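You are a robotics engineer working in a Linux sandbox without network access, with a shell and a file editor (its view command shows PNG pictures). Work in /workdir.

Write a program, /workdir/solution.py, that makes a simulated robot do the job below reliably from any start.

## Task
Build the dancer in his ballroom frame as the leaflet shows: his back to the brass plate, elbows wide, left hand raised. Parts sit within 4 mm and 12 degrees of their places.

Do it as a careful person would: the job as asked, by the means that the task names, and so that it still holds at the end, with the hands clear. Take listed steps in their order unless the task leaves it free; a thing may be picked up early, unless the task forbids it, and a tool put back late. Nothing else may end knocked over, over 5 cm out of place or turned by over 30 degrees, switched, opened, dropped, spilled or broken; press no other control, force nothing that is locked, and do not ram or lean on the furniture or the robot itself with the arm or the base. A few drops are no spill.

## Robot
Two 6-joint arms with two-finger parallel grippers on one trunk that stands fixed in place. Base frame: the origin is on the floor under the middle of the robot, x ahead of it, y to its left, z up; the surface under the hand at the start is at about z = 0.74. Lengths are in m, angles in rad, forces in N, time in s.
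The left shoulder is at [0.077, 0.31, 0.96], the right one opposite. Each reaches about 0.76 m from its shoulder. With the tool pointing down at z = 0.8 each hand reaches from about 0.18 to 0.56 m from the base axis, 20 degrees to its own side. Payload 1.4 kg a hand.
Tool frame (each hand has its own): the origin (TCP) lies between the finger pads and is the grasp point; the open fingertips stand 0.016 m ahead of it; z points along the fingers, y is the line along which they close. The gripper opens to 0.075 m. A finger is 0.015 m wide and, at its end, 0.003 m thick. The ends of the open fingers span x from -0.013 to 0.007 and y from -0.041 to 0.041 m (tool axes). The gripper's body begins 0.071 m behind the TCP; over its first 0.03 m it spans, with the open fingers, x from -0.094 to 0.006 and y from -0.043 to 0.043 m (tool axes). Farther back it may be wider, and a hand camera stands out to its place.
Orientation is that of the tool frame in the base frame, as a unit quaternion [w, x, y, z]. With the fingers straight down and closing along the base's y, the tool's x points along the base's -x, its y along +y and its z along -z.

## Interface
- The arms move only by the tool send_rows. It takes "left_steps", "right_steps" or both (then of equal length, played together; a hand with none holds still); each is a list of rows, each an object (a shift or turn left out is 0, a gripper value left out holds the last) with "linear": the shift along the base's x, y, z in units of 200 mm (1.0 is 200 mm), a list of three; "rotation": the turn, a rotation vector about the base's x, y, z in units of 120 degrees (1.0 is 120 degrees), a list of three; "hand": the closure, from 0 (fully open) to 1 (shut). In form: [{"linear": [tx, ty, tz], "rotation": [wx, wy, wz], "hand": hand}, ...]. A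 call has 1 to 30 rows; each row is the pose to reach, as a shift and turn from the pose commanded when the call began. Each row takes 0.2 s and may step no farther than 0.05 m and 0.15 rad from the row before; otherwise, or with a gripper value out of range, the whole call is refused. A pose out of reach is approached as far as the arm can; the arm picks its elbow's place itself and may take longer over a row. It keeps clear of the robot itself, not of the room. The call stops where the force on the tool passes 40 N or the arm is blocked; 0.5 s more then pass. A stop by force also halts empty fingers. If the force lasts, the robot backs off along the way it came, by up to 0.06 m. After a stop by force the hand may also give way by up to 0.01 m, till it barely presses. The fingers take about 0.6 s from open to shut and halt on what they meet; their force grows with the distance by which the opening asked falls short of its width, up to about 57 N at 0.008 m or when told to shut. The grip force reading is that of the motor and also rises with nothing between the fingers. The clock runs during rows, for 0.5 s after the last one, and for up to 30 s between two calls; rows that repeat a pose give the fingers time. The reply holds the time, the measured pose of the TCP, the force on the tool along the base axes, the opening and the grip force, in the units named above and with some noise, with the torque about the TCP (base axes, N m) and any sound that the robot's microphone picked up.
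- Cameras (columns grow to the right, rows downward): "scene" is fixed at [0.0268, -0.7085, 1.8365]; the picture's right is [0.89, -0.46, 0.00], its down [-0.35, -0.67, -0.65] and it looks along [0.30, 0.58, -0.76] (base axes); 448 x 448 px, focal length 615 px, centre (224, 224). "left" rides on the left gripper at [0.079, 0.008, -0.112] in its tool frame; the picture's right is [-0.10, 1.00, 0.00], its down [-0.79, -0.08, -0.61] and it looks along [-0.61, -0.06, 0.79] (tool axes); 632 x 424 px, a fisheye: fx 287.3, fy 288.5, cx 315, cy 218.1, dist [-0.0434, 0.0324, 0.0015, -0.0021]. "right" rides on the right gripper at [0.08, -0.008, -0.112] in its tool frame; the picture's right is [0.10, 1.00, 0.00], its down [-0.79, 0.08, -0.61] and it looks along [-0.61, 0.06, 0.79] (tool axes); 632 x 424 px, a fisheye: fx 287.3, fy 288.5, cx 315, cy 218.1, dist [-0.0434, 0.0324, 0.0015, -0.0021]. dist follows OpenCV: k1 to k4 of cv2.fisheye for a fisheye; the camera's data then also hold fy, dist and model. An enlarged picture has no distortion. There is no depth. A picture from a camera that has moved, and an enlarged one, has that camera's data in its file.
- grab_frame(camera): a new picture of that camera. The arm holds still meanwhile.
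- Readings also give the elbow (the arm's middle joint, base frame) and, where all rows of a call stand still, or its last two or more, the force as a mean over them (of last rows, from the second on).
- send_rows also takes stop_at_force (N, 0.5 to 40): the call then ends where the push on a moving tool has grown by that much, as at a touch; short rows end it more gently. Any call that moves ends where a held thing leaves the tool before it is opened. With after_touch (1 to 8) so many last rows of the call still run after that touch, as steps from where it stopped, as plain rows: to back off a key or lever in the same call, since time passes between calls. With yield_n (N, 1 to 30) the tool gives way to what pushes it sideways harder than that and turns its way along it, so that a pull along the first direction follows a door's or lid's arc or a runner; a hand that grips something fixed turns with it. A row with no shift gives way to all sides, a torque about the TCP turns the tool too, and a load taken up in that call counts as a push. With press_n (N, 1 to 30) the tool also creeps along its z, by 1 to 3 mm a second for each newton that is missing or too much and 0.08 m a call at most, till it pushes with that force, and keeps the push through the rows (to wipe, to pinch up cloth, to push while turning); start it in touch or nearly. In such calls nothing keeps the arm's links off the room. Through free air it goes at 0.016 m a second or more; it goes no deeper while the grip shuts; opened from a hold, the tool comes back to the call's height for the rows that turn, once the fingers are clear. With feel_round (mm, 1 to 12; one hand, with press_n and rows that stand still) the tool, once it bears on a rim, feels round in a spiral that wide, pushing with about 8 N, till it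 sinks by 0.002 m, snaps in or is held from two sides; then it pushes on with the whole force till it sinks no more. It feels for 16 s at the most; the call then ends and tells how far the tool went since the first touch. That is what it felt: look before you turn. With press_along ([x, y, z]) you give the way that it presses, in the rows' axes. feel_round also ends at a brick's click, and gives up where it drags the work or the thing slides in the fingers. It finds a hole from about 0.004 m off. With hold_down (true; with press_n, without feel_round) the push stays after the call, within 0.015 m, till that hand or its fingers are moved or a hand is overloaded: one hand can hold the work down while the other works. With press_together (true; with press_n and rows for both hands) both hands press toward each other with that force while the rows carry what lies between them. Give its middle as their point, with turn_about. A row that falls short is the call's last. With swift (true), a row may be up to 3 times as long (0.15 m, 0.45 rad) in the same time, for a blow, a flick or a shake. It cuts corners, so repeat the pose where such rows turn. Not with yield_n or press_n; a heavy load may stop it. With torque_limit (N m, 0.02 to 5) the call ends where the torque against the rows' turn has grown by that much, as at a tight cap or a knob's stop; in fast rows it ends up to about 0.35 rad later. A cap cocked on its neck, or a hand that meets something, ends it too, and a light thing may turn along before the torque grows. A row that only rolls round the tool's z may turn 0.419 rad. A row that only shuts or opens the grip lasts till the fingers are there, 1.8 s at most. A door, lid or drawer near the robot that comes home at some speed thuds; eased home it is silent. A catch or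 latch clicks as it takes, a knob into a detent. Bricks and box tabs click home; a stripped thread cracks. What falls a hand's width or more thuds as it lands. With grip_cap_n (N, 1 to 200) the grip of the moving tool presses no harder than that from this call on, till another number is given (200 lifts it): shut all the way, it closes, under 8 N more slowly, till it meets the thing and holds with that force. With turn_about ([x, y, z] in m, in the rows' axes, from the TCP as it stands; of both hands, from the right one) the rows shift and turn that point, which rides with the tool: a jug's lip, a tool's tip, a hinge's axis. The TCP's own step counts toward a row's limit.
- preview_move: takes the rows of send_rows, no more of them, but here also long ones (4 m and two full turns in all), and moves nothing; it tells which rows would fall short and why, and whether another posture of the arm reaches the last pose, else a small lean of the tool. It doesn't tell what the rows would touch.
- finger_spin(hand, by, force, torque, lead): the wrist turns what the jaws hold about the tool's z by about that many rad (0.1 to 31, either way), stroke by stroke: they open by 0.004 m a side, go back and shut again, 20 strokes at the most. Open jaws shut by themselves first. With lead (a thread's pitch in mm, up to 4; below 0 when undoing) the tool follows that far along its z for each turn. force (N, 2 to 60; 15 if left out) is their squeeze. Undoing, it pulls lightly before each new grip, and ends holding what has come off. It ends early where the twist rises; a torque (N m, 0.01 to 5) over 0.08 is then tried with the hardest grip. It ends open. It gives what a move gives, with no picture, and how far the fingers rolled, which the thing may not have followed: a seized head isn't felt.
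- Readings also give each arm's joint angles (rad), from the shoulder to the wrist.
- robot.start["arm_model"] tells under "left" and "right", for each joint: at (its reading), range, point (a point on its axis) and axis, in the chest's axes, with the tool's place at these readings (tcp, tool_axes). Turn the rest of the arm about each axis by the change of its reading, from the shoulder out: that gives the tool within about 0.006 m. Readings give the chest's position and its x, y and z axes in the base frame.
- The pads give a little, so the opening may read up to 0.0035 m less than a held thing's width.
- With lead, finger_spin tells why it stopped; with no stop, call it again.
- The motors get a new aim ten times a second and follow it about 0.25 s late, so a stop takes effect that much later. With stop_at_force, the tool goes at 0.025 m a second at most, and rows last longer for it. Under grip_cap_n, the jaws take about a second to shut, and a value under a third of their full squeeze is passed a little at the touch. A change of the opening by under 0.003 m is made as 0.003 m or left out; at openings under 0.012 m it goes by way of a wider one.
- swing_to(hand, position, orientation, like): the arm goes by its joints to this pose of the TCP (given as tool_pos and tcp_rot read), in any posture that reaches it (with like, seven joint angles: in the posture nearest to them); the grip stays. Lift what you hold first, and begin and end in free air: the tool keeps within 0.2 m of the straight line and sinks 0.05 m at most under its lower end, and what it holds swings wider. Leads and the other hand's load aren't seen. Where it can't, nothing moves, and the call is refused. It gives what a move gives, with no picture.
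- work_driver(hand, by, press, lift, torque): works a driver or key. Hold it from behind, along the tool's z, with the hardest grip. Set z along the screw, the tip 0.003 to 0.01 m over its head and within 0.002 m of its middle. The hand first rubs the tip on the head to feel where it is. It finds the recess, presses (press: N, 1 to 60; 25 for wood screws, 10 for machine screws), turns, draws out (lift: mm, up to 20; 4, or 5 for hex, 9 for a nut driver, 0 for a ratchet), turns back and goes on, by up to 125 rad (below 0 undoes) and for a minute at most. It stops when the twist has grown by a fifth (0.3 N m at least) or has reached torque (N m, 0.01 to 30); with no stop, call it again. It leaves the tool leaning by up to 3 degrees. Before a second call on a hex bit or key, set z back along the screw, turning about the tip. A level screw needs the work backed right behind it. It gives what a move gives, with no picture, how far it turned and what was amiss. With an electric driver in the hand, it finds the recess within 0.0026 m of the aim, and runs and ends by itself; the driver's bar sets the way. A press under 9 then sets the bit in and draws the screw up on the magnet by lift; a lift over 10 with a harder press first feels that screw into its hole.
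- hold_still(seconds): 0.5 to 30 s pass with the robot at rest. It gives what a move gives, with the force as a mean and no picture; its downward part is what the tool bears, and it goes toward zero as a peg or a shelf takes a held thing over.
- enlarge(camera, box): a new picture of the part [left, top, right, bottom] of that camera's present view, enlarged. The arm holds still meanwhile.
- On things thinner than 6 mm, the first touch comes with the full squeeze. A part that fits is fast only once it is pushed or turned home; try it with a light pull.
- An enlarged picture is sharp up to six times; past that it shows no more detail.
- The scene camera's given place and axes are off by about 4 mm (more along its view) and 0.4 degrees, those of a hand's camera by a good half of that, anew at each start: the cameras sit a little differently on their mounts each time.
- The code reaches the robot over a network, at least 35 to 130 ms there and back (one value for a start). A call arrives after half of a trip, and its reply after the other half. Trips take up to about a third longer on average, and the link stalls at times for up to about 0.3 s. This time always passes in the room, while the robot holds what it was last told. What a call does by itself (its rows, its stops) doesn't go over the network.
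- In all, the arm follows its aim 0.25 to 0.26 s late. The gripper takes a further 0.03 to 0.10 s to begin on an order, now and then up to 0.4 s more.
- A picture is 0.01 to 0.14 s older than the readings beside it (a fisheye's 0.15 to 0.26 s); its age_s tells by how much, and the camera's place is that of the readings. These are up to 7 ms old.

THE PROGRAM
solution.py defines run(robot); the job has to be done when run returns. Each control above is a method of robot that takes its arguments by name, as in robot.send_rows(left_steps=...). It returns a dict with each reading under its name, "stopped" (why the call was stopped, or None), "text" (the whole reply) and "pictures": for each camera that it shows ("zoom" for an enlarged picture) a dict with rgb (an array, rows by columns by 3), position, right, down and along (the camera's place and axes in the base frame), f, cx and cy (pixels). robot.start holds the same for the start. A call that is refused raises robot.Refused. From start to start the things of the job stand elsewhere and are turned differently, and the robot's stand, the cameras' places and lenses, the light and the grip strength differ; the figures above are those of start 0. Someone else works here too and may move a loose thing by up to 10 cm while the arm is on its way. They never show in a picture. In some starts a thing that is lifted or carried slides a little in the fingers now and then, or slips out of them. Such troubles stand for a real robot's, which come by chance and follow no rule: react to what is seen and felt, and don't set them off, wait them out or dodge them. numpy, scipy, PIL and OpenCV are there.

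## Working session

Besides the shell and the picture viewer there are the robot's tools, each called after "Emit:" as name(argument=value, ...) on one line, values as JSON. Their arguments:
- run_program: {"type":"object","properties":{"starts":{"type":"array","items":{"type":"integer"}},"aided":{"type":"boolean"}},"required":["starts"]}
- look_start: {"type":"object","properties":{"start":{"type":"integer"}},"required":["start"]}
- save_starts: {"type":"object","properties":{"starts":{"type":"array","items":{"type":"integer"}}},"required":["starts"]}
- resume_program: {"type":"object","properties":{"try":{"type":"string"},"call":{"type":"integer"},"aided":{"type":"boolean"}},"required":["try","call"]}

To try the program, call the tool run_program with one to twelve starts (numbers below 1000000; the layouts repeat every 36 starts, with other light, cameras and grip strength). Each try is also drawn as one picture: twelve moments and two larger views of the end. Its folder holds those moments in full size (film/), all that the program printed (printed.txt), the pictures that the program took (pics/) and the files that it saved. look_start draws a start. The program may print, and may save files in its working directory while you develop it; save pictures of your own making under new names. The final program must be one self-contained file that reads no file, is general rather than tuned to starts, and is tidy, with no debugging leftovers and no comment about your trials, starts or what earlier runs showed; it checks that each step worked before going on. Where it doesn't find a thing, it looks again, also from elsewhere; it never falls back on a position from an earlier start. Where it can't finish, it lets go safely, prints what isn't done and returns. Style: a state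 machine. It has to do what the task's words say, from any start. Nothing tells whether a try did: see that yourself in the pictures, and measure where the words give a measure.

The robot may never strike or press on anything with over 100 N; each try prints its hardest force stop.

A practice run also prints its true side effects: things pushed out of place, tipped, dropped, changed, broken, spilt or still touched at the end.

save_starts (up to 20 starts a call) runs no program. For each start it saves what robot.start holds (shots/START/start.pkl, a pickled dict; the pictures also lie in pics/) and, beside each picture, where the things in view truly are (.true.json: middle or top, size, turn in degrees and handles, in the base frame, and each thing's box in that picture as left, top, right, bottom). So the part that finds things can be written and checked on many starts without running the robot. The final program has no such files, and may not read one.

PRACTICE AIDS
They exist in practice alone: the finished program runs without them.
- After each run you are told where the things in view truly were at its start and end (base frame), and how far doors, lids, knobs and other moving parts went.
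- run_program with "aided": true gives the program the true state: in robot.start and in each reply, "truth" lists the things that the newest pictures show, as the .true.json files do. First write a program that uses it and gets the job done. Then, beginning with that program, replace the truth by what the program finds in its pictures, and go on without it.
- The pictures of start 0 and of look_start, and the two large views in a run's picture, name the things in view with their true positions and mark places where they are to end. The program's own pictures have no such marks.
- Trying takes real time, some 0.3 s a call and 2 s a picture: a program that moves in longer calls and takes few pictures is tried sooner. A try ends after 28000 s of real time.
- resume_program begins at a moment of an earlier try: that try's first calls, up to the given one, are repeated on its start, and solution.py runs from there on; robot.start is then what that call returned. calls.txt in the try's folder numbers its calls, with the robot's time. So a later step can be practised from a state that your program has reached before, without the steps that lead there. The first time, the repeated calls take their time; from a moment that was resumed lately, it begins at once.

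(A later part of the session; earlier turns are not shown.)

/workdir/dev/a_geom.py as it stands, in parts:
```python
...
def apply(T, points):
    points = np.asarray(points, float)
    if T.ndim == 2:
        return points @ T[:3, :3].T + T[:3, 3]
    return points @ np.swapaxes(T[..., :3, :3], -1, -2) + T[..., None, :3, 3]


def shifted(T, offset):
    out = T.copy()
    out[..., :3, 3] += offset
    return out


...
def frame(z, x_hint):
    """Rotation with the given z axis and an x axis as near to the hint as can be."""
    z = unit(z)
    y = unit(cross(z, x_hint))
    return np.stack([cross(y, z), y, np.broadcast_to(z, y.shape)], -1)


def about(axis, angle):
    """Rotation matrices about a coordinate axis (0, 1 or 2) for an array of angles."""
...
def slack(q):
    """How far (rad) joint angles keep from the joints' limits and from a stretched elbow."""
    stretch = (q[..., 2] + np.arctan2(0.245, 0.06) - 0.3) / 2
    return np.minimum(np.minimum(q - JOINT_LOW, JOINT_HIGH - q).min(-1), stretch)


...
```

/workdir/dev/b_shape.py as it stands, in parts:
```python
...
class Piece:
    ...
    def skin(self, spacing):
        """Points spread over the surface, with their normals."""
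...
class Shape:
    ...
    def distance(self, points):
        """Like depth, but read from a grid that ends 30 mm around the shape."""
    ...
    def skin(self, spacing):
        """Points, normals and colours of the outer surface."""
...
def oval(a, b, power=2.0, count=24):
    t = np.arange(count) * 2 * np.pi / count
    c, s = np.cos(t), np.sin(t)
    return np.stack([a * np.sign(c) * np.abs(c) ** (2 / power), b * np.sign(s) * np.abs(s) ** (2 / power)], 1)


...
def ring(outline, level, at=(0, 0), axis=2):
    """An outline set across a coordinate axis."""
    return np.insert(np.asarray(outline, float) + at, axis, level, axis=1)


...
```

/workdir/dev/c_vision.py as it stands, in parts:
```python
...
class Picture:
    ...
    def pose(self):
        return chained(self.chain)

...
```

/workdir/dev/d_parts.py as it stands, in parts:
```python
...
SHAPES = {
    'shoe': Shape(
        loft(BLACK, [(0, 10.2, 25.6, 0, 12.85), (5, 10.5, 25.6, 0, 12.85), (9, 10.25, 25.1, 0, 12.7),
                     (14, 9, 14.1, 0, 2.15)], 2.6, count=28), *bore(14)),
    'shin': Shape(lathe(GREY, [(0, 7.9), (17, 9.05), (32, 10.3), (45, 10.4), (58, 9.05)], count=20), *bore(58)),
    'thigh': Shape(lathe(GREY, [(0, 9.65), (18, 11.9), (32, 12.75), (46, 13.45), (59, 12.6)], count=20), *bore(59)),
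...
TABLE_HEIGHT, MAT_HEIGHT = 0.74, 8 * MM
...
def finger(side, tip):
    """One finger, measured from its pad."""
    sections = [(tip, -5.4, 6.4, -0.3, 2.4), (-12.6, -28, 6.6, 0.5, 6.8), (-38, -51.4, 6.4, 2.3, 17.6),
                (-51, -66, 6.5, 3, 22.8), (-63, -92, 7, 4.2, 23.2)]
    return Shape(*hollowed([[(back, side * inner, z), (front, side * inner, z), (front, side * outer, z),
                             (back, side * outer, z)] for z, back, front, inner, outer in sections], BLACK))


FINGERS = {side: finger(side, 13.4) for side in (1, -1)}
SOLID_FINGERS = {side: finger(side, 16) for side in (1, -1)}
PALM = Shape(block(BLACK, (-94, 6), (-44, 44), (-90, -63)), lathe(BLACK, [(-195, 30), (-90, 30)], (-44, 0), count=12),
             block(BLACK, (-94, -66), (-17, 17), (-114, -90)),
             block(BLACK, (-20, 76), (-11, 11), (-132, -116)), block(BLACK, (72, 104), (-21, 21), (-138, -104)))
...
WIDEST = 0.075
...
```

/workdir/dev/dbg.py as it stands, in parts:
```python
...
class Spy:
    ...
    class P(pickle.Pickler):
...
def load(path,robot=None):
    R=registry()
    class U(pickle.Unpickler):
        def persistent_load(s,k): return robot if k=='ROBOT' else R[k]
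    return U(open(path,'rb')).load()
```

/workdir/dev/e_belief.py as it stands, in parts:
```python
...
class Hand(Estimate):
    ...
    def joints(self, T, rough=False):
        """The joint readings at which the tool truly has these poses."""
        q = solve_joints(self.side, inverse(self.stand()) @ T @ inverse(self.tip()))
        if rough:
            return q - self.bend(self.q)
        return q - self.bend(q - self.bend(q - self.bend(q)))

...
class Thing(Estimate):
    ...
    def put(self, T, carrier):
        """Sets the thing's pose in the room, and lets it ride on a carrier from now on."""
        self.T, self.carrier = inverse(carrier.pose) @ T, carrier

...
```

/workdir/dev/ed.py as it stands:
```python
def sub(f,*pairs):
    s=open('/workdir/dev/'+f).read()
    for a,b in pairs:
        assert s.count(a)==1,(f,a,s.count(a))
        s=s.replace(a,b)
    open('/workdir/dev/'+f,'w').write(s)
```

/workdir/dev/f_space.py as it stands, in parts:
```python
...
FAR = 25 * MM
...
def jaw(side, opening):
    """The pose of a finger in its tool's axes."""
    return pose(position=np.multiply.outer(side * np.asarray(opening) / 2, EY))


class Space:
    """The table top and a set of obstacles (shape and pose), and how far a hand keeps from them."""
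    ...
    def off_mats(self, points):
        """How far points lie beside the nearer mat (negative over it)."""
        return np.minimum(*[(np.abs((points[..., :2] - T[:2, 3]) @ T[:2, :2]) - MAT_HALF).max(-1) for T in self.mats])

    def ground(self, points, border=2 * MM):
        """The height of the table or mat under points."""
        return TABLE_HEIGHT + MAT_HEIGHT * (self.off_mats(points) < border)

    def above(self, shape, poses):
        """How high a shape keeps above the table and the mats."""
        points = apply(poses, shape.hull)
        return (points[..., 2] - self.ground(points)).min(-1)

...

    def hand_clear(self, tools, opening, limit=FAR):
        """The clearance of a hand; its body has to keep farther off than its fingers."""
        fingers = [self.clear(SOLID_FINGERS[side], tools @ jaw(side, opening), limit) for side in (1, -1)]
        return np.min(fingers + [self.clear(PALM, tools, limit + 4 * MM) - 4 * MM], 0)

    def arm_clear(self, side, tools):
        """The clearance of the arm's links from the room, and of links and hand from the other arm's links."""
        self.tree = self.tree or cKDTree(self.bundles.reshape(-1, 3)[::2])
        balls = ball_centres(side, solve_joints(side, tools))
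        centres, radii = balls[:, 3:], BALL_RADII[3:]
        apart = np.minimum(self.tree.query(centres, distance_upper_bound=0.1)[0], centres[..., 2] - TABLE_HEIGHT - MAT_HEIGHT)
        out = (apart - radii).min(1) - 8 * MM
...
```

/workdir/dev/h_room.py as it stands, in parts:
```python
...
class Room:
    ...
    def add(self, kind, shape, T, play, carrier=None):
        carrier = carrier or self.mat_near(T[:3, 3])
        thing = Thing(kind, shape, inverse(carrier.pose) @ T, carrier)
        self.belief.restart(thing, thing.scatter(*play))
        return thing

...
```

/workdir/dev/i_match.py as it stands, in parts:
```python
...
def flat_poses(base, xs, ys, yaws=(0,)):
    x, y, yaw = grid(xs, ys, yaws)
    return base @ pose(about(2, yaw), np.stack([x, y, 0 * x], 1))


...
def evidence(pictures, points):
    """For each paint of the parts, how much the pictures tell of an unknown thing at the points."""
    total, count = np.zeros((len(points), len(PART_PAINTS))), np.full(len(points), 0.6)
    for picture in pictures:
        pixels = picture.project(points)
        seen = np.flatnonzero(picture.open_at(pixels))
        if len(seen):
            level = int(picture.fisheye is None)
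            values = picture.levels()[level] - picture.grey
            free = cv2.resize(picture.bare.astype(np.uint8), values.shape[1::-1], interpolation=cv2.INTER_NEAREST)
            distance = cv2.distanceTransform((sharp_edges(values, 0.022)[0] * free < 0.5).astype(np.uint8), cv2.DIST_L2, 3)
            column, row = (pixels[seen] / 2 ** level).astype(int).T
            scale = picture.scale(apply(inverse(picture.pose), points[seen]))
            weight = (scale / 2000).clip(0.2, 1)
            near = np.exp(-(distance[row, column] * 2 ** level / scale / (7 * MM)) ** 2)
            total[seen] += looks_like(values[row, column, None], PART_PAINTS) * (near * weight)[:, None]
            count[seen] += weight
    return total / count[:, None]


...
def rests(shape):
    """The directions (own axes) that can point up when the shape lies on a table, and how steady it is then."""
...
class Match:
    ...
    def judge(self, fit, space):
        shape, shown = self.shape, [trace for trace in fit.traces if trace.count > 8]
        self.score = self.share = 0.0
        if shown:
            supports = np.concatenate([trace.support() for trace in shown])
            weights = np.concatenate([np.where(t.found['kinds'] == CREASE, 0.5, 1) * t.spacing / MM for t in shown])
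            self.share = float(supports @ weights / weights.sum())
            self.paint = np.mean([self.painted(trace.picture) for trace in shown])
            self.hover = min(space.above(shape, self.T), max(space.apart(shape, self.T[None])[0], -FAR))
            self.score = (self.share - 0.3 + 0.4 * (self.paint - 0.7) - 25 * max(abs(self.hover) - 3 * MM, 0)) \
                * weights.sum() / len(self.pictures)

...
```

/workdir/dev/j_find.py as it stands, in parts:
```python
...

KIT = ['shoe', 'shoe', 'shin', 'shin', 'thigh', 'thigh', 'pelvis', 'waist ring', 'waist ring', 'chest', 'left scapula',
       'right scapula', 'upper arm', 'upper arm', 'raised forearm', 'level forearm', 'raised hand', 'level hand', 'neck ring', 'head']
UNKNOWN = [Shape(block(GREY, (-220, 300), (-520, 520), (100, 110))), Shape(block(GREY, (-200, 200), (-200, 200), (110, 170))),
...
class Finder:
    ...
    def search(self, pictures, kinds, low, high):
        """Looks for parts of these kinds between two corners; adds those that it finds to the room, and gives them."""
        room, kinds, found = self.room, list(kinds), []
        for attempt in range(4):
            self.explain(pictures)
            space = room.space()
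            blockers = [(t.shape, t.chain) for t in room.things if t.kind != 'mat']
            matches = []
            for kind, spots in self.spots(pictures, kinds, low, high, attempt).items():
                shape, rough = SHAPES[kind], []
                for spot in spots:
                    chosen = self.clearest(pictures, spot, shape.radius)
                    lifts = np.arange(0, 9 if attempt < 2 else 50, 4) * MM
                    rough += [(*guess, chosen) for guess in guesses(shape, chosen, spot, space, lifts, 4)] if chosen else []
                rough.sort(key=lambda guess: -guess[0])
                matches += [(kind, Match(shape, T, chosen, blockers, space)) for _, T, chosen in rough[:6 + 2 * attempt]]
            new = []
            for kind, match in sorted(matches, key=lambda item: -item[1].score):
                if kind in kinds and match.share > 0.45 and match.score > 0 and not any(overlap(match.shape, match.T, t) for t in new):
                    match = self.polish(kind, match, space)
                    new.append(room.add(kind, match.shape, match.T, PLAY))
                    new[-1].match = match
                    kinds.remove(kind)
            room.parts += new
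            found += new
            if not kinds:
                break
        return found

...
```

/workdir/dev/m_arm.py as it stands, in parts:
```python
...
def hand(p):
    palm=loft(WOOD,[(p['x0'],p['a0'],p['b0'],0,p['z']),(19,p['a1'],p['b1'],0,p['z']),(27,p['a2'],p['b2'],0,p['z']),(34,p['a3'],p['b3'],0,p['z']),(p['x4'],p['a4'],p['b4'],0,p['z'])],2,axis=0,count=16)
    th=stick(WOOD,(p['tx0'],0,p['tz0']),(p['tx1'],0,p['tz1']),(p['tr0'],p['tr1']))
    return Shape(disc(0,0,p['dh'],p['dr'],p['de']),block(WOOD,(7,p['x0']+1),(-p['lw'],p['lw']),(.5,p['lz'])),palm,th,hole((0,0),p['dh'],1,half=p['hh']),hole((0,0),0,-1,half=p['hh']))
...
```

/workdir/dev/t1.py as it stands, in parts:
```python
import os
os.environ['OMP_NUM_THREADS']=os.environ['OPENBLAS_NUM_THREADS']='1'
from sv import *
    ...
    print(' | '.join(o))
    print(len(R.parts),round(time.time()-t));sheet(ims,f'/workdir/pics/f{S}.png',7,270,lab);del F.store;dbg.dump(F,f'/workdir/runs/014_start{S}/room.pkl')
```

```bash
cd /workdir/dev; python - <<'E'
from ed import sub
sub('i_match.py',("max(space.apart(shape, self.T[None])[0], -FAR))","max(space.apart(shape, self.T[None])[0], 0))"),("near = np.exp(-(distance[row, column] *","near = np.exp(-(distance[row, column].clip(max=1000) *"))
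sub('j_find.py',("match.share > 0.45 and","match.share > 0.64 - 0.06 * attempt and"),("rough[:6 + 2 * attempt]]","rough[:(6 + 3 * attempt) * kinds.count(kind)]]"))
sub('d_parts.py',("SOLID_FINGERS = {side: finger(side, 16)","SOLID_FINGERS = {side: finger(side, 15)"))
E
cat > k_plan.py <<'E'
from j_find import *


# ---------------------------------------------------------------- the leaflet's steps

class Step:
    """One part goes down on a peg. Its seat (mm, degrees) is given in the axes of the thing that bears the peg."""

    def __init__(self, name, kind, bearer, seat, yaw, peg_length, turns=1):
        self.name, self.kind, self.bearer, self.length = name, kind, bearer, peg_length * MM
        self.seat = pose(about(2, yaw * DEG), np.multiply(seat, MM))
        self.seats = self.seat @ pose(about(2, np.arange(turns) * 2 * np.pi / turns))
        if kind == 'waist ring':
            self.seats = np.concatenate([self.seats, self.seats @ pose(about(0, np.pi), 11 * MM * EZ)])


STEPS = [
    *[Step(f'{side} {kind}', kind, 'plinth', (x, -7.5, z), 0, 164 - z, turns)
      for kind, z, turns in (('shoe', 16, 1), ('shin', 30, 4), ('thigh', 88, 4)) for side, x in (('left', -16.65), ('right', 16.65))],
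    Step('pelvis', 'pelvis', 'plinth', (0, -7.5, 147), 0, 17, 2),
    Step('lower waist ring', 'waist ring', 'pelvis', (0, 0, 30), 0, 44, 2),
    Step('upper waist ring', 'waist ring', 'pelvis', (0, 0, 41), 0, 33, 2),
    Step('chest', 'chest', 'pelvis', (0, 0, 52), 0, 22),
    Step('left scapula', 'left scapula', 'chest', (-30.7, 0, 42), 0, 23.9),
    Step('right scapula', 'right scapula', 'chest', (30.7, 0, 42), 0, 23.9),
    Step('left upper arm', 'upper arm', 'chest', (-30.7, 0, 49.8), 165, 16.1),
    Step('right upper arm', 'upper arm', 'chest', (30.7, 0, 49.8), 15, 16.1),
    Step('raised forearm', 'raised forearm', 'left upper arm', (55.5, 0, 8.9), 0, 8.4),
    Step('level forearm', 'level forearm', 'right upper arm', (55.5, 0, 8.9), 90, 8.4),
    Step('raised hand', 'raised hand', 'raised forearm', (11.4, 0, 50), 0, 8.9),
    Step('level hand', 'level hand', 'level forearm', (47.45, 0, 0), 0, 8.4),
    Step('neck ring', 'neck ring', 'chest', (0, 0, 67.8), 0, 26, 4),
    Step('head', 'head', 'chest', (0, 0, 78.9), 0, 14.9),
]


# ---------------------------------------------------------------- grips

def around(axis=EZ):
    return ring(oval(1, 1), 0)[:12] @ frame(axis, EX).T


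# Where each part may be pinched: a point (mm), the lines along which the fingers close, and a cost.
PINCHES = {
    'shoe': [((0, 3, 6.5), [EX], 0), ((0, 14, 6), [EX], 0.1), ((0, 12.85, 5), [EY], 1.5), ((0, 8, 7), [EZ], 1)],
    'shin': [((0, 0, 33), around(), 0.1), ((0, 0, 44), around(), 0)],
    'thigh': [((0, 0, 34), around(), 0.2), ((0, 0, 46), around(), 0)],
    'pelvis': [((0, 0, 15), [EY], 0), ((0, 0, 13), [EX], 0.8), ((0, 0, 48), [EX, EY], 0.2), ((0, 0, 62), [EX, EY], 0.4)],
    'waist ring': [((0, 0, 5.5), [EY], 0), ((0, 0, 5.5), [EX], 0.5), ((14, 0, 5.5), [EZ], 0.5), ((-14, 0, 5.5), [EZ], 0.5)],
    'chest': [((0, 0, 29), [EY], 0), ((0, 0, 50), [EY], 0.5), ((0, 0, 80), [EX, EY], 0.3), ((0, 0, 86), [EX, EY], 0.4),
              ((30.7, 0, 57), about(2, 15 * DEG).T[:2], 1.5), ((-30.7, 0, 57), about(2, -15 * DEG).T[:2], 1.5)],
    'upper arm': [((0, 0, 9), [EY], 0.3), ((17, 0, 9), [EY], 0), ((25, 0, 9), [EY], 0.1), ((22, 0, 9), [EZ], 0.3)],
    'raised forearm': [((1.5, 0, 12), around(), 0.3), ((4.2, 0, 24), around((1, 0, 4)), 0), ((7.5, 0, 37), around((1, 0, 3.5)), 0.3)],
    'level forearm': [((0, 0, 4.5), [EY], 0.3), ((21, 0, 1), [EY], 0), ((28, 0, 1), [EY], 0.2), ((24, 0, 0), [EZ], 0.3)],
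    'raised hand': [((0, 0, 7), [EX], 0.1), ((0, 0, 20), [EX], 0.3), ((0, 0, 27), [EY], 0.6)],
    'level hand': [((0, 0, 4.5), [EY], 0), ((20, 0, 1.6), [EY], 0.1), ((32, 0, 1.6), [EZ], 1.2), ((0, 0, 4.5), [EZ], 0.5)],
    'neck ring': [((0, 0, 5.5), around(), 0), ((0, 0, 5.5), [EZ], 1)],
    'head': [((0, 0, 25), [EX], 0), ((0, -0.6, 27), around()[1:], 0.6)],
}
for _side, _kind in ((-1, 'left scapula'), (1, 'right scapula')):
    PINCHES[_kind] = [((0, -14, 3.9), [EX], 0), ((0, -2, 3.9), [EX], 0), ((0, -8, 3.9), [EY], 0.1), ((0, -12, 3.9), [EZ], 0.5),
                      ((-15 * _side, -24.4, -14), [EY], 0.8), ((-17 * _side, -24.4, 1), [EY], 0.8)]
# Where on the pads (tool axes, mm) the pinched point may lie, and a cost.
PADS = [((0, 0, 3), 0), ((0, 0, 8), 0.15), ((0, 0, 11.5), 0.5), ((3.5, 0, 11), 0.7), ((-3.5, 0, 11), 0.7)]


class Grips:
    """All the ways to hold a kind of part: the tool's poses in the part's axes, widths, openings and costs."""

    def __init__(self, kind):
        shape, found = SHAPES[kind], []
        points = shape.skin(1.2 * MM)[0]
        for centre, lines, cost in PINCHES[kind]:
            for line in lines:
                offsets = points - np.multiply(centre, MM)
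                along = offsets @ line
                near = along[np.linalg.norm(offsets - along[:, None] * line, axis=1) < 3.5 * MM]
                near = near[np.abs(near) < 32 * MM] if np.abs(near).min() > 4.5 * MM else near[np.abs(near) < 5 * MM]
                middle = np.multiply(centre, MM) + line * (near.max() + near.min()) / 2
                across = frame(line, EZ if abs(line[2]) < 0.9 else EX)[:, [1, 2, 0]] @ about(1, np.arange(24) * 15 * DEG)
                rotations = np.concatenate([across, across @ about(2, np.pi)])
                for pad, more in PADS[:3] if len(lines) > 2 and kind != 'neck ring' else PADS:
                    found += [(T, np.ptp(near), cost + more) for T in pose(rotations, middle - rotations @ pad * MM)]
        poses, widths, costs = map(np.array, zip(*found))
        alone = Space([(shape, np.eye(4))])
        keep = np.minimum(alone.hand_clear(poses, widths + 5 * MM, 3 * MM), 3 * MM) > 0.5 * MM
        self.poses, self.widths, self.costs = poses[keep], widths[keep], costs[keep]
        self.openings = np.minimum(self.widths + 13 * MM, WIDEST)


grips = functools.cache(Grips)


def resting(kind):
    """The rotations in which a part may be put down, to be taken anew."""
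    ups = {'left scapula': [(0, 0, -1), (0.7, 0, 0.7), (0, 1, 0)], 'right scapula': [(0, 0, -1), (-0.7, 0, 0.7), (0, 1, 0)],
           'level hand': [(0.25, 0, 1), (0, 1, 0), (0, -1, 0)], 'raised hand': [EZ, EX, -EX], 'chest': [EZ, EY, -EY],
           'waist ring': [EZ, -EZ], 'shoe': [EZ]}.get(kind, [EZ])
    steady = rests(SHAPES[kind])
    return np.swapaxes(frame(steady[(np.array(ups) @ steady.T).argmax(1)], [0.8, 0.5, 0.33]), 1, 2)


# ---------------------------------------------------------------- planning how a part gets to its seat

HOVER, BACK_OFF, RELAY_COST = 12 * MM, 40 * MM, 4.0


def backed(tools, distance):
    return shifted(tools, -distance * tools[..., :3, 2])


def penalty(margin, least, enough):
    """A cost that rises as a margin shrinks, and is endless below the least."""
    return np.where(margin > least, 2 * ((enough - margin) / (enough - least)).clip(0) ** 2, np.inf)


class Plan:
    """The first move of a part: which arm takes it how, and where it goes (to a seat, or down to be taken anew)."""

    def __init__(self, cost, part, arm, grip, goal, release=None):
        self.cost, self.part, self.arm, self.grip, self.goal, self.release = cost, part, arm, grip, goal, release
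        table = grips(part.kind)
        self.hold, self.width, self.opening = table.poses[grip], table.widths[grip], table.openings[grip]


class Planner:
    """Finds grips with which a part can be taken and set on its peg, if need be by way of the table."""

    def __init__(self, room):
        self.room = room

    def reach(self, arm, tools):
        """The cost of tool poses for the joints."""
        return penalty(slack(arm.hand.joints(tools, rough=True)), 0.05, 0.25)

    def at_table(self, arm, space, tools, openings, costs):
        """The costs of taking or leaving a lying part with these tool poses."""
        ways = [tools, backed(tools, BACK_OFF / 2), backed(tools, BACK_OFF), shifted(tools, 25 * MM * EZ)]
        costs = costs + np.max([self.reach(arm, way) for way in ways], 0)
        clear = np.full(len(tools), FAR)
        for way in ways:
            k = np.flatnonzero(np.isfinite(costs) & (clear > 1 * MM))
            if len(k):
                tips = np.min([space.above(SOLID_FINGERS[s], way[k] @ jaw(s, openings[k])) for s in (1, -1)], 0)
                clear[k] = np.min([clear[k], tips + 1.5 * MM, space.above(PALM, way[k]) - 4 * MM], 0)
                k = k[clear[k] > 1 * MM]
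            if len(k):
                apart = Space.hand_clear(space.without_table(), way[k], openings[k], 8 * MM)
                clear[k] = np.min([clear[k], apart, space.arm_clear(arm.side, way[k])], 0)
        return costs + penalty(clear, 1.5 * MM, 7 * MM)

    def at_seat(self, arm, space, step, seat, holds, widths, costs):
        """The costs of setting a part on its peg with these grips, and how high above its seat each would let go."""
        def tools_at(height, k):
            return shifted(seat, height * EZ) @ holds[k]

        everything = np.arange(len(holds))
        costs = costs + np.max([self.reach(arm, tools_at(step.length + h, everything)) for h in (0, HOVER, HOVER + 0.02)], 0)
        alive = np.flatnonzero(np.isfinite(costs))
        clear, best, release = np.full(len(holds), 8 * MM), np.full(len(holds), np.inf), np.zeros(len(holds))
        least = max(step.length - 9 * MM, 1.5 * MM)
        heights = np.linspace(least, 1.5 * MM, int(least / (12 * MM)) + 2)
        for height in [step.length + HOVER, step.length, *heights]:
            if not len(alive):
                break
            tools = tools_at(height, alive)
            clear[alive] = np.min([clear[alive], space.hand_clear(tools, widths[alive], 8 * MM), space.arm_clear(arm.side, tools)], 0)
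            keep = (clear[alive] > 1 * MM) & np.isfinite(self.reach(arm, tools))
            alive, tools = alive[keep], tools[keep]
            if height <= least and len(alive):
                free = np.min([clear[alive]] + [space.hand_clear(backed(tools, d), widths[alive] + 7 * MM, 8 * MM)
                                                for d in (0, 0.012, 0.025, BACK_OFF)], 0)
                cost = penalty(free, 1 * MM, 6 * MM) + self.reach(arm, backed(tools, BACK_OFF)) + height / 0.025 + (height / 0.04) ** 2
                better = cost < best[alive]
                best[alive[better]], release[alive[better]] = cost[better], height
        return costs + best, release

    def relays(self, part, space):
        """Poses in which a part might be put down on free places of the table."""
        room, shape = self.room, part.shape
        spots = flat_poses(room.table.T, np.arange(-0.12, 0.25, 0.015), np.arange(-0.45, 0.46, 0.015))[:, :3, 3]
        spots[:, 2] = space.ground(spots)
        points = space.bundles.reshape(-1, 3)
        points = points[(points[:, 2] > TABLE_HEIGHT + MAT_HEIGHT + 0.5 * MM) & (points[:, 2] < 1.1)]
        low = points[:, 2] < TABLE_HEIGHT + 0.05
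        free = np.min([cKDTree(points[low, :2]).query(spots[:, :2])[0], cKDTree(points[~low, :2]).query(spots[:, :2])[0] - 0.035,
                       np.abs(space.off_mats(spots)) + 0.012], 0) - shape.radius
        chosen = []
        for want in ((0.3, 0.02), (0.4, 0.0), (0.33, -0.14), (0.4, 0.2), (0.38, 0.36), (0.3, 0.3)):
            merit = np.minimum(free, 0.05) - 0.25 * np.linalg.norm(spots[:, :2] - want, axis=1)
            merit[free < 0.015] = -np.inf
            if np.isfinite(merit.max()):
                chosen.append(merit.argmax())
                free[np.linalg.norm(spots - spots[chosen[-1]], axis=1) < 0.03] = 0
        rotations = (about(2, np.arange(12) * 30 * DEG) @ resting(part.kind)[:, None]).reshape(-1, 3, 3)
        offsets = -rotations @ shape.middle
        offsets[:, 2] = -(rotations[:, 2] @ shape.hull.T).min(1)
        return pose(rotations, spots[chosen][:, None] + offsets).reshape(-1, 4, 4)

    def plan(self, part, step, bearer, avoid=()):
        """The cheapest plan for a part, or None. avoid: arms and grips that didn't work."""
        room, table = self.room, grips(part.kind)
        space = room.space(without=[part])
        seats = bearer.pose @ step.seats
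        taking = np.array([self.at_table(arm, space, part.pose @ table.poses, table.openings, table.costs) for arm in room.arms])
        for side, hold in avoid:
            shift, angle = gap(table.poses, hold)
            taking[side] += 3 * ((shift < 12 * MM) & (angle < 25 * DEG))

        def seating(wanted):
            found = np.array([[self.at_seat(arm, space, step, seat, table.poses, table.widths, np.where(mask, 0, np.inf))
                               for seat in seats] for arm, mask in zip(room.arms, wanted)])
            return found[:, :, 0].min(1), found[:, :, 0].argmin(1), found[:, :, 1]

        direct, which, release = seating(taking < taking.min() + RELAY_COST)
        side, grip = np.unravel_index((taking + direct).argmin(), direct.shape)
        plan = Plan(taking[side, grip] + direct[side, grip], part, room.arms[side], grip, which[side, grip],
                    release[side, which[side, grip], grip])
        if plan.cost > taking.min() + RELAY_COST + 1:
            relay = self.by_table(part, space, taking, seating(np.ones_like(taking, bool))[0])
            plan = relay if relay and relay.cost < plan.cost else plan
        return plan if np.isfinite(plan.cost) else None

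    def by_table(self, part, space, taking, direct):
        """The cheapest plan that puts the part down first."""
        room, table = self.room, grips(part.kind)
        places = self.relays(part, space)
        if not len(places):
            return None
        costs = np.full((2, len(places), len(table.poses)), np.inf, np.float32)
        for p, place in enumerate(places):
            tools = place @ table.poses
            k = np.flatnonzero(tools[:, 2, 2] < -0.3)
            k = k[apply(tools[k], PALM.hull)[..., 2].min(1) > space.ground(place[:3, 3]) + 5 * MM]
            for side, arm in enumerate(room.arms):
                costs[side, p, k] = self.reach(arm, tools[k]) + table.costs[k] / 2
        checked = set()
        for _ in range(60):
            onward, chain = direct, []
            for _ in range(3):
                lying = (costs + onward[:, None]).min((0, 2)) + RELAY_COST
                chain.append((onward, lying))
                onward = np.minimum(direct, (costs + lying[:, None]).min(1))
            total = taking + (costs + lying[:, None]).min(1)
            if not np.isfinite(total.min()):
                return None
            side, grip = first = np.unravel_index(total.argmin(), total.shape)
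            visited = []
            for onward, lying in chain[::-1]:
                if visited and direct[side, grip] <= (costs[side, :, grip] + lying).min():
                    break
                visited.append((costs[side, :, grip] + lying).argmin())
                side, grip = np.unravel_index((costs[:, visited[-1]] + onward).argmin(), onward.shape)
            if checked.issuperset(visited):
                plan = Plan(total.min(), part, room.arms[first[0]], first[1], places[visited[0]])
                plan.hops = len(visited)
                return plan
            for p in set(visited) - checked:
                checked.add(p)
                for side, arm in enumerate(room.arms):
                    costs[side, p] = self.at_table(arm, space, places[p] @ table.poses, table.openings,
                                                   np.where(np.isfinite(costs[side, p]), table.costs / 2, np.inf))
        return None
E
python - <<'E'
from ed import sub
sub('f_space.py',('''    def hand_clear(self, tools, opening, limit=FAR):
        """The clearance of a hand; its body has to keep farther off than its fingers."""
        fingers = [self.clear(SOLID_FINGERS[side], tools @ jaw(side, opening), limit) for side in (1, -1)]
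        return np.min(fingers + [self.clear(PALM, tools, limit + 4 * MM) - 4 * MM], 0)
''','''    def hand_clear(self, tools, opening, limit=FAR):
        """The clearance of a hand. Its body has to keep farther off than its fingers, which may come close to the table."""
        jaws = [(SOLID_FINGERS[side], tools @ jaw(side, opening)) for side in (1, -1)]
        out = np.full(len(tools), limit)
        if self.mats is not None:
            out = np.min([out, self.above(PALM, tools) - 4 * MM] + [self.above(*finger) + 1.5 * MM for finger in jaws], 0)
        for shape, poses, margin in [(*finger, 0) for finger in jaws] + [(PALM, tools, 4 * MM)]:
            k = out > -5 * MM
            out[k] = np.minimum(out[k], self.apart(shape, poses[k], limit + margin) - margin)
        return out
'''))
sub('k_plan.py',('''            if len(k):
                tips = np.min([space.above(SOLID_FINGERS[s], way[k] @ jaw(s, openings[k])) for s in (1, -1)], 0)
                clear[k] = np.min([clear[k], tips + 1.5 * MM, space.above(PALM, way[k]) - 4 * MM], 0)
                k = k[clear[k] > 1 * MM]
            if len(k):
                apart = Space.hand_clear(space.without_table(), way[k], openings[k], 8 * MM)
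                clear[k] = np.min([clear[k], apart, space.arm_clear(arm.side, way[k])], 0)
''','''            if len(k):
                clear[k] = np.min([clear[k], space.hand_clear(way[k], openings[k], 8 * MM), space.arm_clear(arm.side, way[k])], 0)
'''))
E
cat > t5.py <<'E'
import os
os.environ['OMP_NUM_THREADS']=os.environ['OPENBLAS_NUM_THREADS']='1'
from sv import *
from k_plan import *
def lean(T): return np.degrees(np.arccos(-T[2,2]))
for S in map(int,sys.argv[1:]):
    F=dbg.load(f'/workdir/runs/014_start{S}/room.pkl');R=F.room;P=Planner(R);built={'plinth':R.plinth};loose=list(R.parts);n=0;T0=time.time()
    print('start',S,R.plinth.pose[:2,3])
    for step in STEPS:
        o='';t=time.time();part=None
        for hop in range(5):
            plans=[P.plan(p,step,built[step.bearer]) for p in ([part] if part else loose) if p.kind==step.kind];plans=[p for p in plans if p]
            if not plans:
                o+=' NONE';part=part or [p for p in loose if p.kind==step.kind][0];break
            pl=min(plans,key=lambda p:p.cost);part=pl.part;n+=1
            o+=f' [{pl.arm.side[0]} c{pl.cost:.1f} w{pl.width*1000:.0f} lean{lean(part.pose@pl.hold):.0f}'
            if pl.release is None: part.put(pl.goal,R.table);o+=f'>{lean(part.pose@pl.hold):.0f} at{part.middle[:2]}]'
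            else: o+=f'>{lean(built[step.bearer].pose@step.seats[pl.goal]@pl.hold):.0f} rel{pl.release*1000:.0f}]';break
        part.put(built[step.bearer].pose@step.seat,R.plinth);built[step.name]=part;loose.remove(part)
        print(f'  {step.name:17s}{time.time()-t:3.0f}s',o,flush=True)
    print('transfers',n,'time',time.time()-T0)
E
python - <<'E'
from k_plan import *
for k in SHAPES:
    t=time.time();g=grips(k);print(k,len(g.poses),np.unique((g.widths*1000).round()),round(time.time()-t,1),resting(k)[:,2].round(2).tolist())
E
(timeout 550 python t5.py 0 > /tmp/a.txt 2>&1 &  timeout 550 python t5.py 17 > /tmp/b.txt 2>&1; wait); cat /tmp/a.txt /tmp/b.txt
```

```text
shoe 960 [14. 21. 51.] 0.5 [[-0.0, 0.0, 1.0]]
shin 3456 [20. 21.] 0.2 [[-0.0, 0.0, 1.0]]
thigh 3456 [26. 27.] 0.1 [[-0.0, -0.0, 1.0]]
pelvis 1050 [ 8. 37. 62.] 0.2 [[0.0, -0.0, 1.0]]
waist ring 960 [11. 33. 49.] 0.1 [[-0.0, 0.0, 1.0], [0.0, -0.0, -1.0]]
chest 1135 [ 6. 34. 41.] 0.2 [[0.0, 0.0, 1.0], [0.08, 1.0, 0.0], [0.03, -1.0, -0.05]]
left scapula 737 [ 4.  8. 19. 36.] 0.1 [[-0.0, -0.0, -1.0], [0.72, -0.08, 0.69], [0.0, 1.0, -0.0]]
right scapula 735 [ 4.  8. 19. 36.] 0.1 [[0.0, -0.0, -1.0], [-0.72, -0.08, 0.69], [0.0, 1.0, -0.0]]
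upper arm 955 [18. 21. 22.] 0.1 [[0.0, -0.0, 1.0]]
raised forearm 4806 [16. 17. 18. 19. 20.] 0.2 [[0.0, -0.0, 1.0]]
level forearm 960 [17. 18. 19.] 0.0 [[0.0, -0.0, 1.0]]
raised hand 448 [11. 14. 19.] 0.0 [[0.0, -0.0, 1.0], [0.99, 0.07, -0.15], [-0.99, 0.07, -0.15]]
level hand 488 [ 9. 10. 19.] 0.0 [[0.27, -0.15, 0.95], [-0.18, 0.98, -0.0], [-0.18, -0.98, 0.0]]
neck ring 3120 [11. 16. 17.] 0.0 [[-0.0, -0.0, 1.0]]
head 1714 [31. 32. 33. 34. 35.] 0.1 [[-0.0, 0.0, 1.0]]
start 0 [0.38 0.17]
  left shoe          6s  [l c3.5 w21 lean16>0 rel24]
  right shoe         6s  [l c6.2 w51 lean15>15 rel24]
  left shin          3s  [l c0.3 w21 lean60>60 rel2]
  right shin         1s  [r c0.2 w21 lean60>60 rel2]
  left thigh        12s  [l c0.1 w27 lean30>30 rel2]
  right thigh        2s  [r c0.1 w27 lean45>45 rel2]
  pelvis             1s  [l c0.2 w37 lean15>15 rel2]
  lower waist ring   0s  [l c2.1 w33 lean15>0 rel2]
  upper waist ring   0s  [l c2.5 w49 lean21>30 rel9]
  chest              1s  [l c0.4 w6 lean60>60 rel2]
  left scapula       2s  [l c9.0 w4 lean45>46 at[ 0.38 -0.14]] [r c3.2 w36 lean15>60 rel15]
  right scapula      0s  [r c1.2 w36 lean45>45 rel15]
  left upper arm    12s  NONE
  right upper arm    0s  [r c1.7 w21 lean45>45 rel2]
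  raised forearm     1s  [l c0.1 w18 lean46>47 rel2]
  level forearm      4s  [r c5.1 w19 lean1>0 at[ 0.35 -0.05]] [l c0.8 w17 lean30>30 rel2]
  raised hand        0s  [l c1.0 w11 lean45>45 rel2]
  level hand         2s  [r c6.1 w10 lean24>9 at[ 0.34 -0.09]] [l c1.4 w10 lean47>30 rel2]
  neck ring          1s  [l c2.3 w17 lean45>45 rel9]
  head               1s  [l c0.7 w34 lean46>45 rel2]
transfers 22 time 54.86919045448303
start 17 [0.46 0.18]
  left shoe          8s  [l c4.4 w51 lean15>15 rel24]
  right shoe         5s  [l c10.8 w21 lean15>0 at[0.28 0.09]] [l c5.4 w21 lean45>45 rel47]
  left shin         15s  [l c0.1 w21 lean30>30 rel2]
  right shin         4s  [l c0.6 w21 lean60>60 rel2]
  left thigh         9s  [l c0.1 w27 lean45>45 rel2]
  right thigh        1s  [r c1.1 w27 lean32>60 rel12]
  pelvis             1s  [l c0.3 w8 lean11>30 rel2]
  lower waist ring   0s  [l c1.6 w33 lean45>45 rel13]
  upper waist ring   0s  [l c2.9 w33 lean30>30 rel9]
  chest              0s  NONE
  left scapula       1s  NONE
  right scapula      0s  [l c3.2 w36 lean45>45 rel15]
  left upper arm     1s  [l c1.2 w21 lean30>30 rel2]
  right upper arm    1s  NONE
  raised forearm     1s  [l c3.3 w18 lean28>60 rel2]
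  level forearm      7s  [r c5.2 w19 lean0>0 at[0.28 0.09]] [l c1.0 w17 lean45>45 rel2]
  raised hand        0s  [l c0.9 w11 lean45>45 rel2]
  level hand         2s  [r c6.6 w10 lean16>18 at[ 0.28 -0.07]] [l c1.4 w10 lean30>45 rel2]
  neck ring          1s  [l c2.6 w17 lean30>30 rel9]
  head               1s  NONE
transfers 19 time 57.60365557670593
```

```bash
cd /workdir; ls -la dev; wc -l dev/*.py
```

```text
total 428
drwxr-xr-x 3 agent agent   4096 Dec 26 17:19 .
drwxr-xr-x 7 agent agent   4096 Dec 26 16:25 ..
drwxr-xr-x 2 agent agent   4096 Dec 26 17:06 __pycache__
-rw-r--r-- 1 agent agent   5770 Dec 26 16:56 a_geom.py
-rw-r--r-- 1 agent agent  12255 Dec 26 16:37 b_shape.py
-rw-r--r-- 1 agent agent  15393 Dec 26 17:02 c_vision.py
-rw-r--r-- 1 agent agent   9608 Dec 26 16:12 cal.pkl
-rw-r--r-- 1 agent agent 153859 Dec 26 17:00 cam.pkl
-rw-r--r-- 1 agent agent   7746 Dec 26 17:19 d_parts.py
-rw-r--r-- 1 agent agent   1909 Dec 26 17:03 dbg.py
-rw-r--r-- 1 agent agent   6416 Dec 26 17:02 e_belief.py
-rw-r--r-- 1 agent agent    190 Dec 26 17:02 ed.py
-rw-r--r-- 1 agent agent   4095 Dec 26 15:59 ex.py
-rw-r--r-- 1 agent agent   4399 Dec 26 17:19 f_space.py
-rw-r--r-- 1 agent agent   2152 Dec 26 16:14 fp.py
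-rw-r--r-- 1 agent agent   7300 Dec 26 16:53 g_arm.py
-rw-r--r-- 1 agent agent  11844 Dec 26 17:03 h_room.py
-rw-r--r-- 1 agent agent  10602 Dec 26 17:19 i_match.py
-rw-r--r-- 1 agent agent  15020 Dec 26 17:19 j_find.py
-rw-r--r-- 1 agent agent  15030 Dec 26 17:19 k_plan.py
-rw-r--r-- 1 agent agent   1664 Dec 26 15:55 kin0.py
-rw-r--r-- 1 agent agent   3065 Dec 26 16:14 m_arm.py
-rw-r--r-- 1 agent agent   1047 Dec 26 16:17 m_body.py
-rw-r--r-- 1 agent agent   1719 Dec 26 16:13 m_chest.py
-rw-r--r-- 1 agent agent   2045 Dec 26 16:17 m_grip.py
-rw-r--r-- 1 agent agent   1265 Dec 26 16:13 m_pelvis.py
-rw-r--r-- 1 agent agent   2791 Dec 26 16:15 m_rest.py
-rw-r--r-- 1 agent agent   2060 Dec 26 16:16 m_rest2.py
-rw-r--r-- 1 agent agent   1988 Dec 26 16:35 m_room.py
-rw-r--r-- 1 agent agent   1394 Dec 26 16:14 m_scap.py
-rw-r--r-- 1 agent agent    630 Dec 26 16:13 m_shoe.py
-rw-r--r-- 1 agent agent   1019 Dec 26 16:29 mod.py
-rw-r--r-- 1 agent agent   3048 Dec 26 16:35 sfit.py
-rw-r--r-- 1 agent agent    764 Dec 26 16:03 sheet.py
-rw-r--r-- 1 agent agent    291 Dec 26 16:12 show.py
-rw-r--r-- 1 agent agent   1388 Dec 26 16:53 sv.py
-rw-r--r-- 1 agent agent   1536 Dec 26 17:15 t1.py
-rw-r--r-- 1 agent agent   1023 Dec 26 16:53 t10.py
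-rw-r--r-- 1 agent agent    833 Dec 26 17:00 t2.py
-rw-r--r-- 1 agent agent   2286 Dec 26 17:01 t3.py
-rw-r--r-- 1 agent agent    604 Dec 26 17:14 t4.py
-rw-r--r-- 1 agent agent   1359 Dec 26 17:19 t5.py
-rw-r--r-- 1 agent agent    595 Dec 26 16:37 t6.py
-rw-r--r-- 1 agent agent    277 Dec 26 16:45 t7.py
-rw-r--r-- 1 agent agent    349 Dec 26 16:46 t8.py
-rw-r--r-- 1 agent agent   1876 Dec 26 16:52 t9.py
-rw-r--r-- 1 agent agent    647 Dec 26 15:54 tab.py
-rw-r--r-- 1 agent agent   2193 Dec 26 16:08 viz.py
   165 dev/a_geom.py
   240 dev/b_shape.py
   311 dev/c_vision.py
   130 dev/d_parts.py
    39 dev/dbg.py
   161 dev/e_belief.py
     6 dev/ed.py
    77 dev/ex.py
    85 dev/f_space.py
    35 dev/fp.py
   150 dev/g_arm.py
   227 dev/h_room.py
   191 dev/i_match.py
   251 dev/j_find.py
   258 dev/k_plan.py
    33 dev/kin0.py
    26 dev/m_arm.py
    15 dev/m_body.py
    19 dev/m_chest.py
    29 dev/m_grip.py
    13 dev/m_pelvis.py
    30 dev/m_rest.py
    19 dev/m_rest2.py
    27 dev/m_room.py
    16 dev/m_scap.py
     8 dev/m_shoe.py
    17 dev/mod.py
    51 dev/sfit.py
    11 dev/sheet.py
     5 dev/show.py
    22 dev/sv.py
    19 dev/t1.py
    16 dev/t10.py
    19 dev/t2.py
    31 dev/t3.py
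    11 dev/t4.py
    21 dev/t5.py
     9 dev/t6.py
     7 dev/t7.py
     9 dev/t8.py
    31 dev/t9.py
    15 dev/tab.py
    36 dev/viz.py
  2891 total
```

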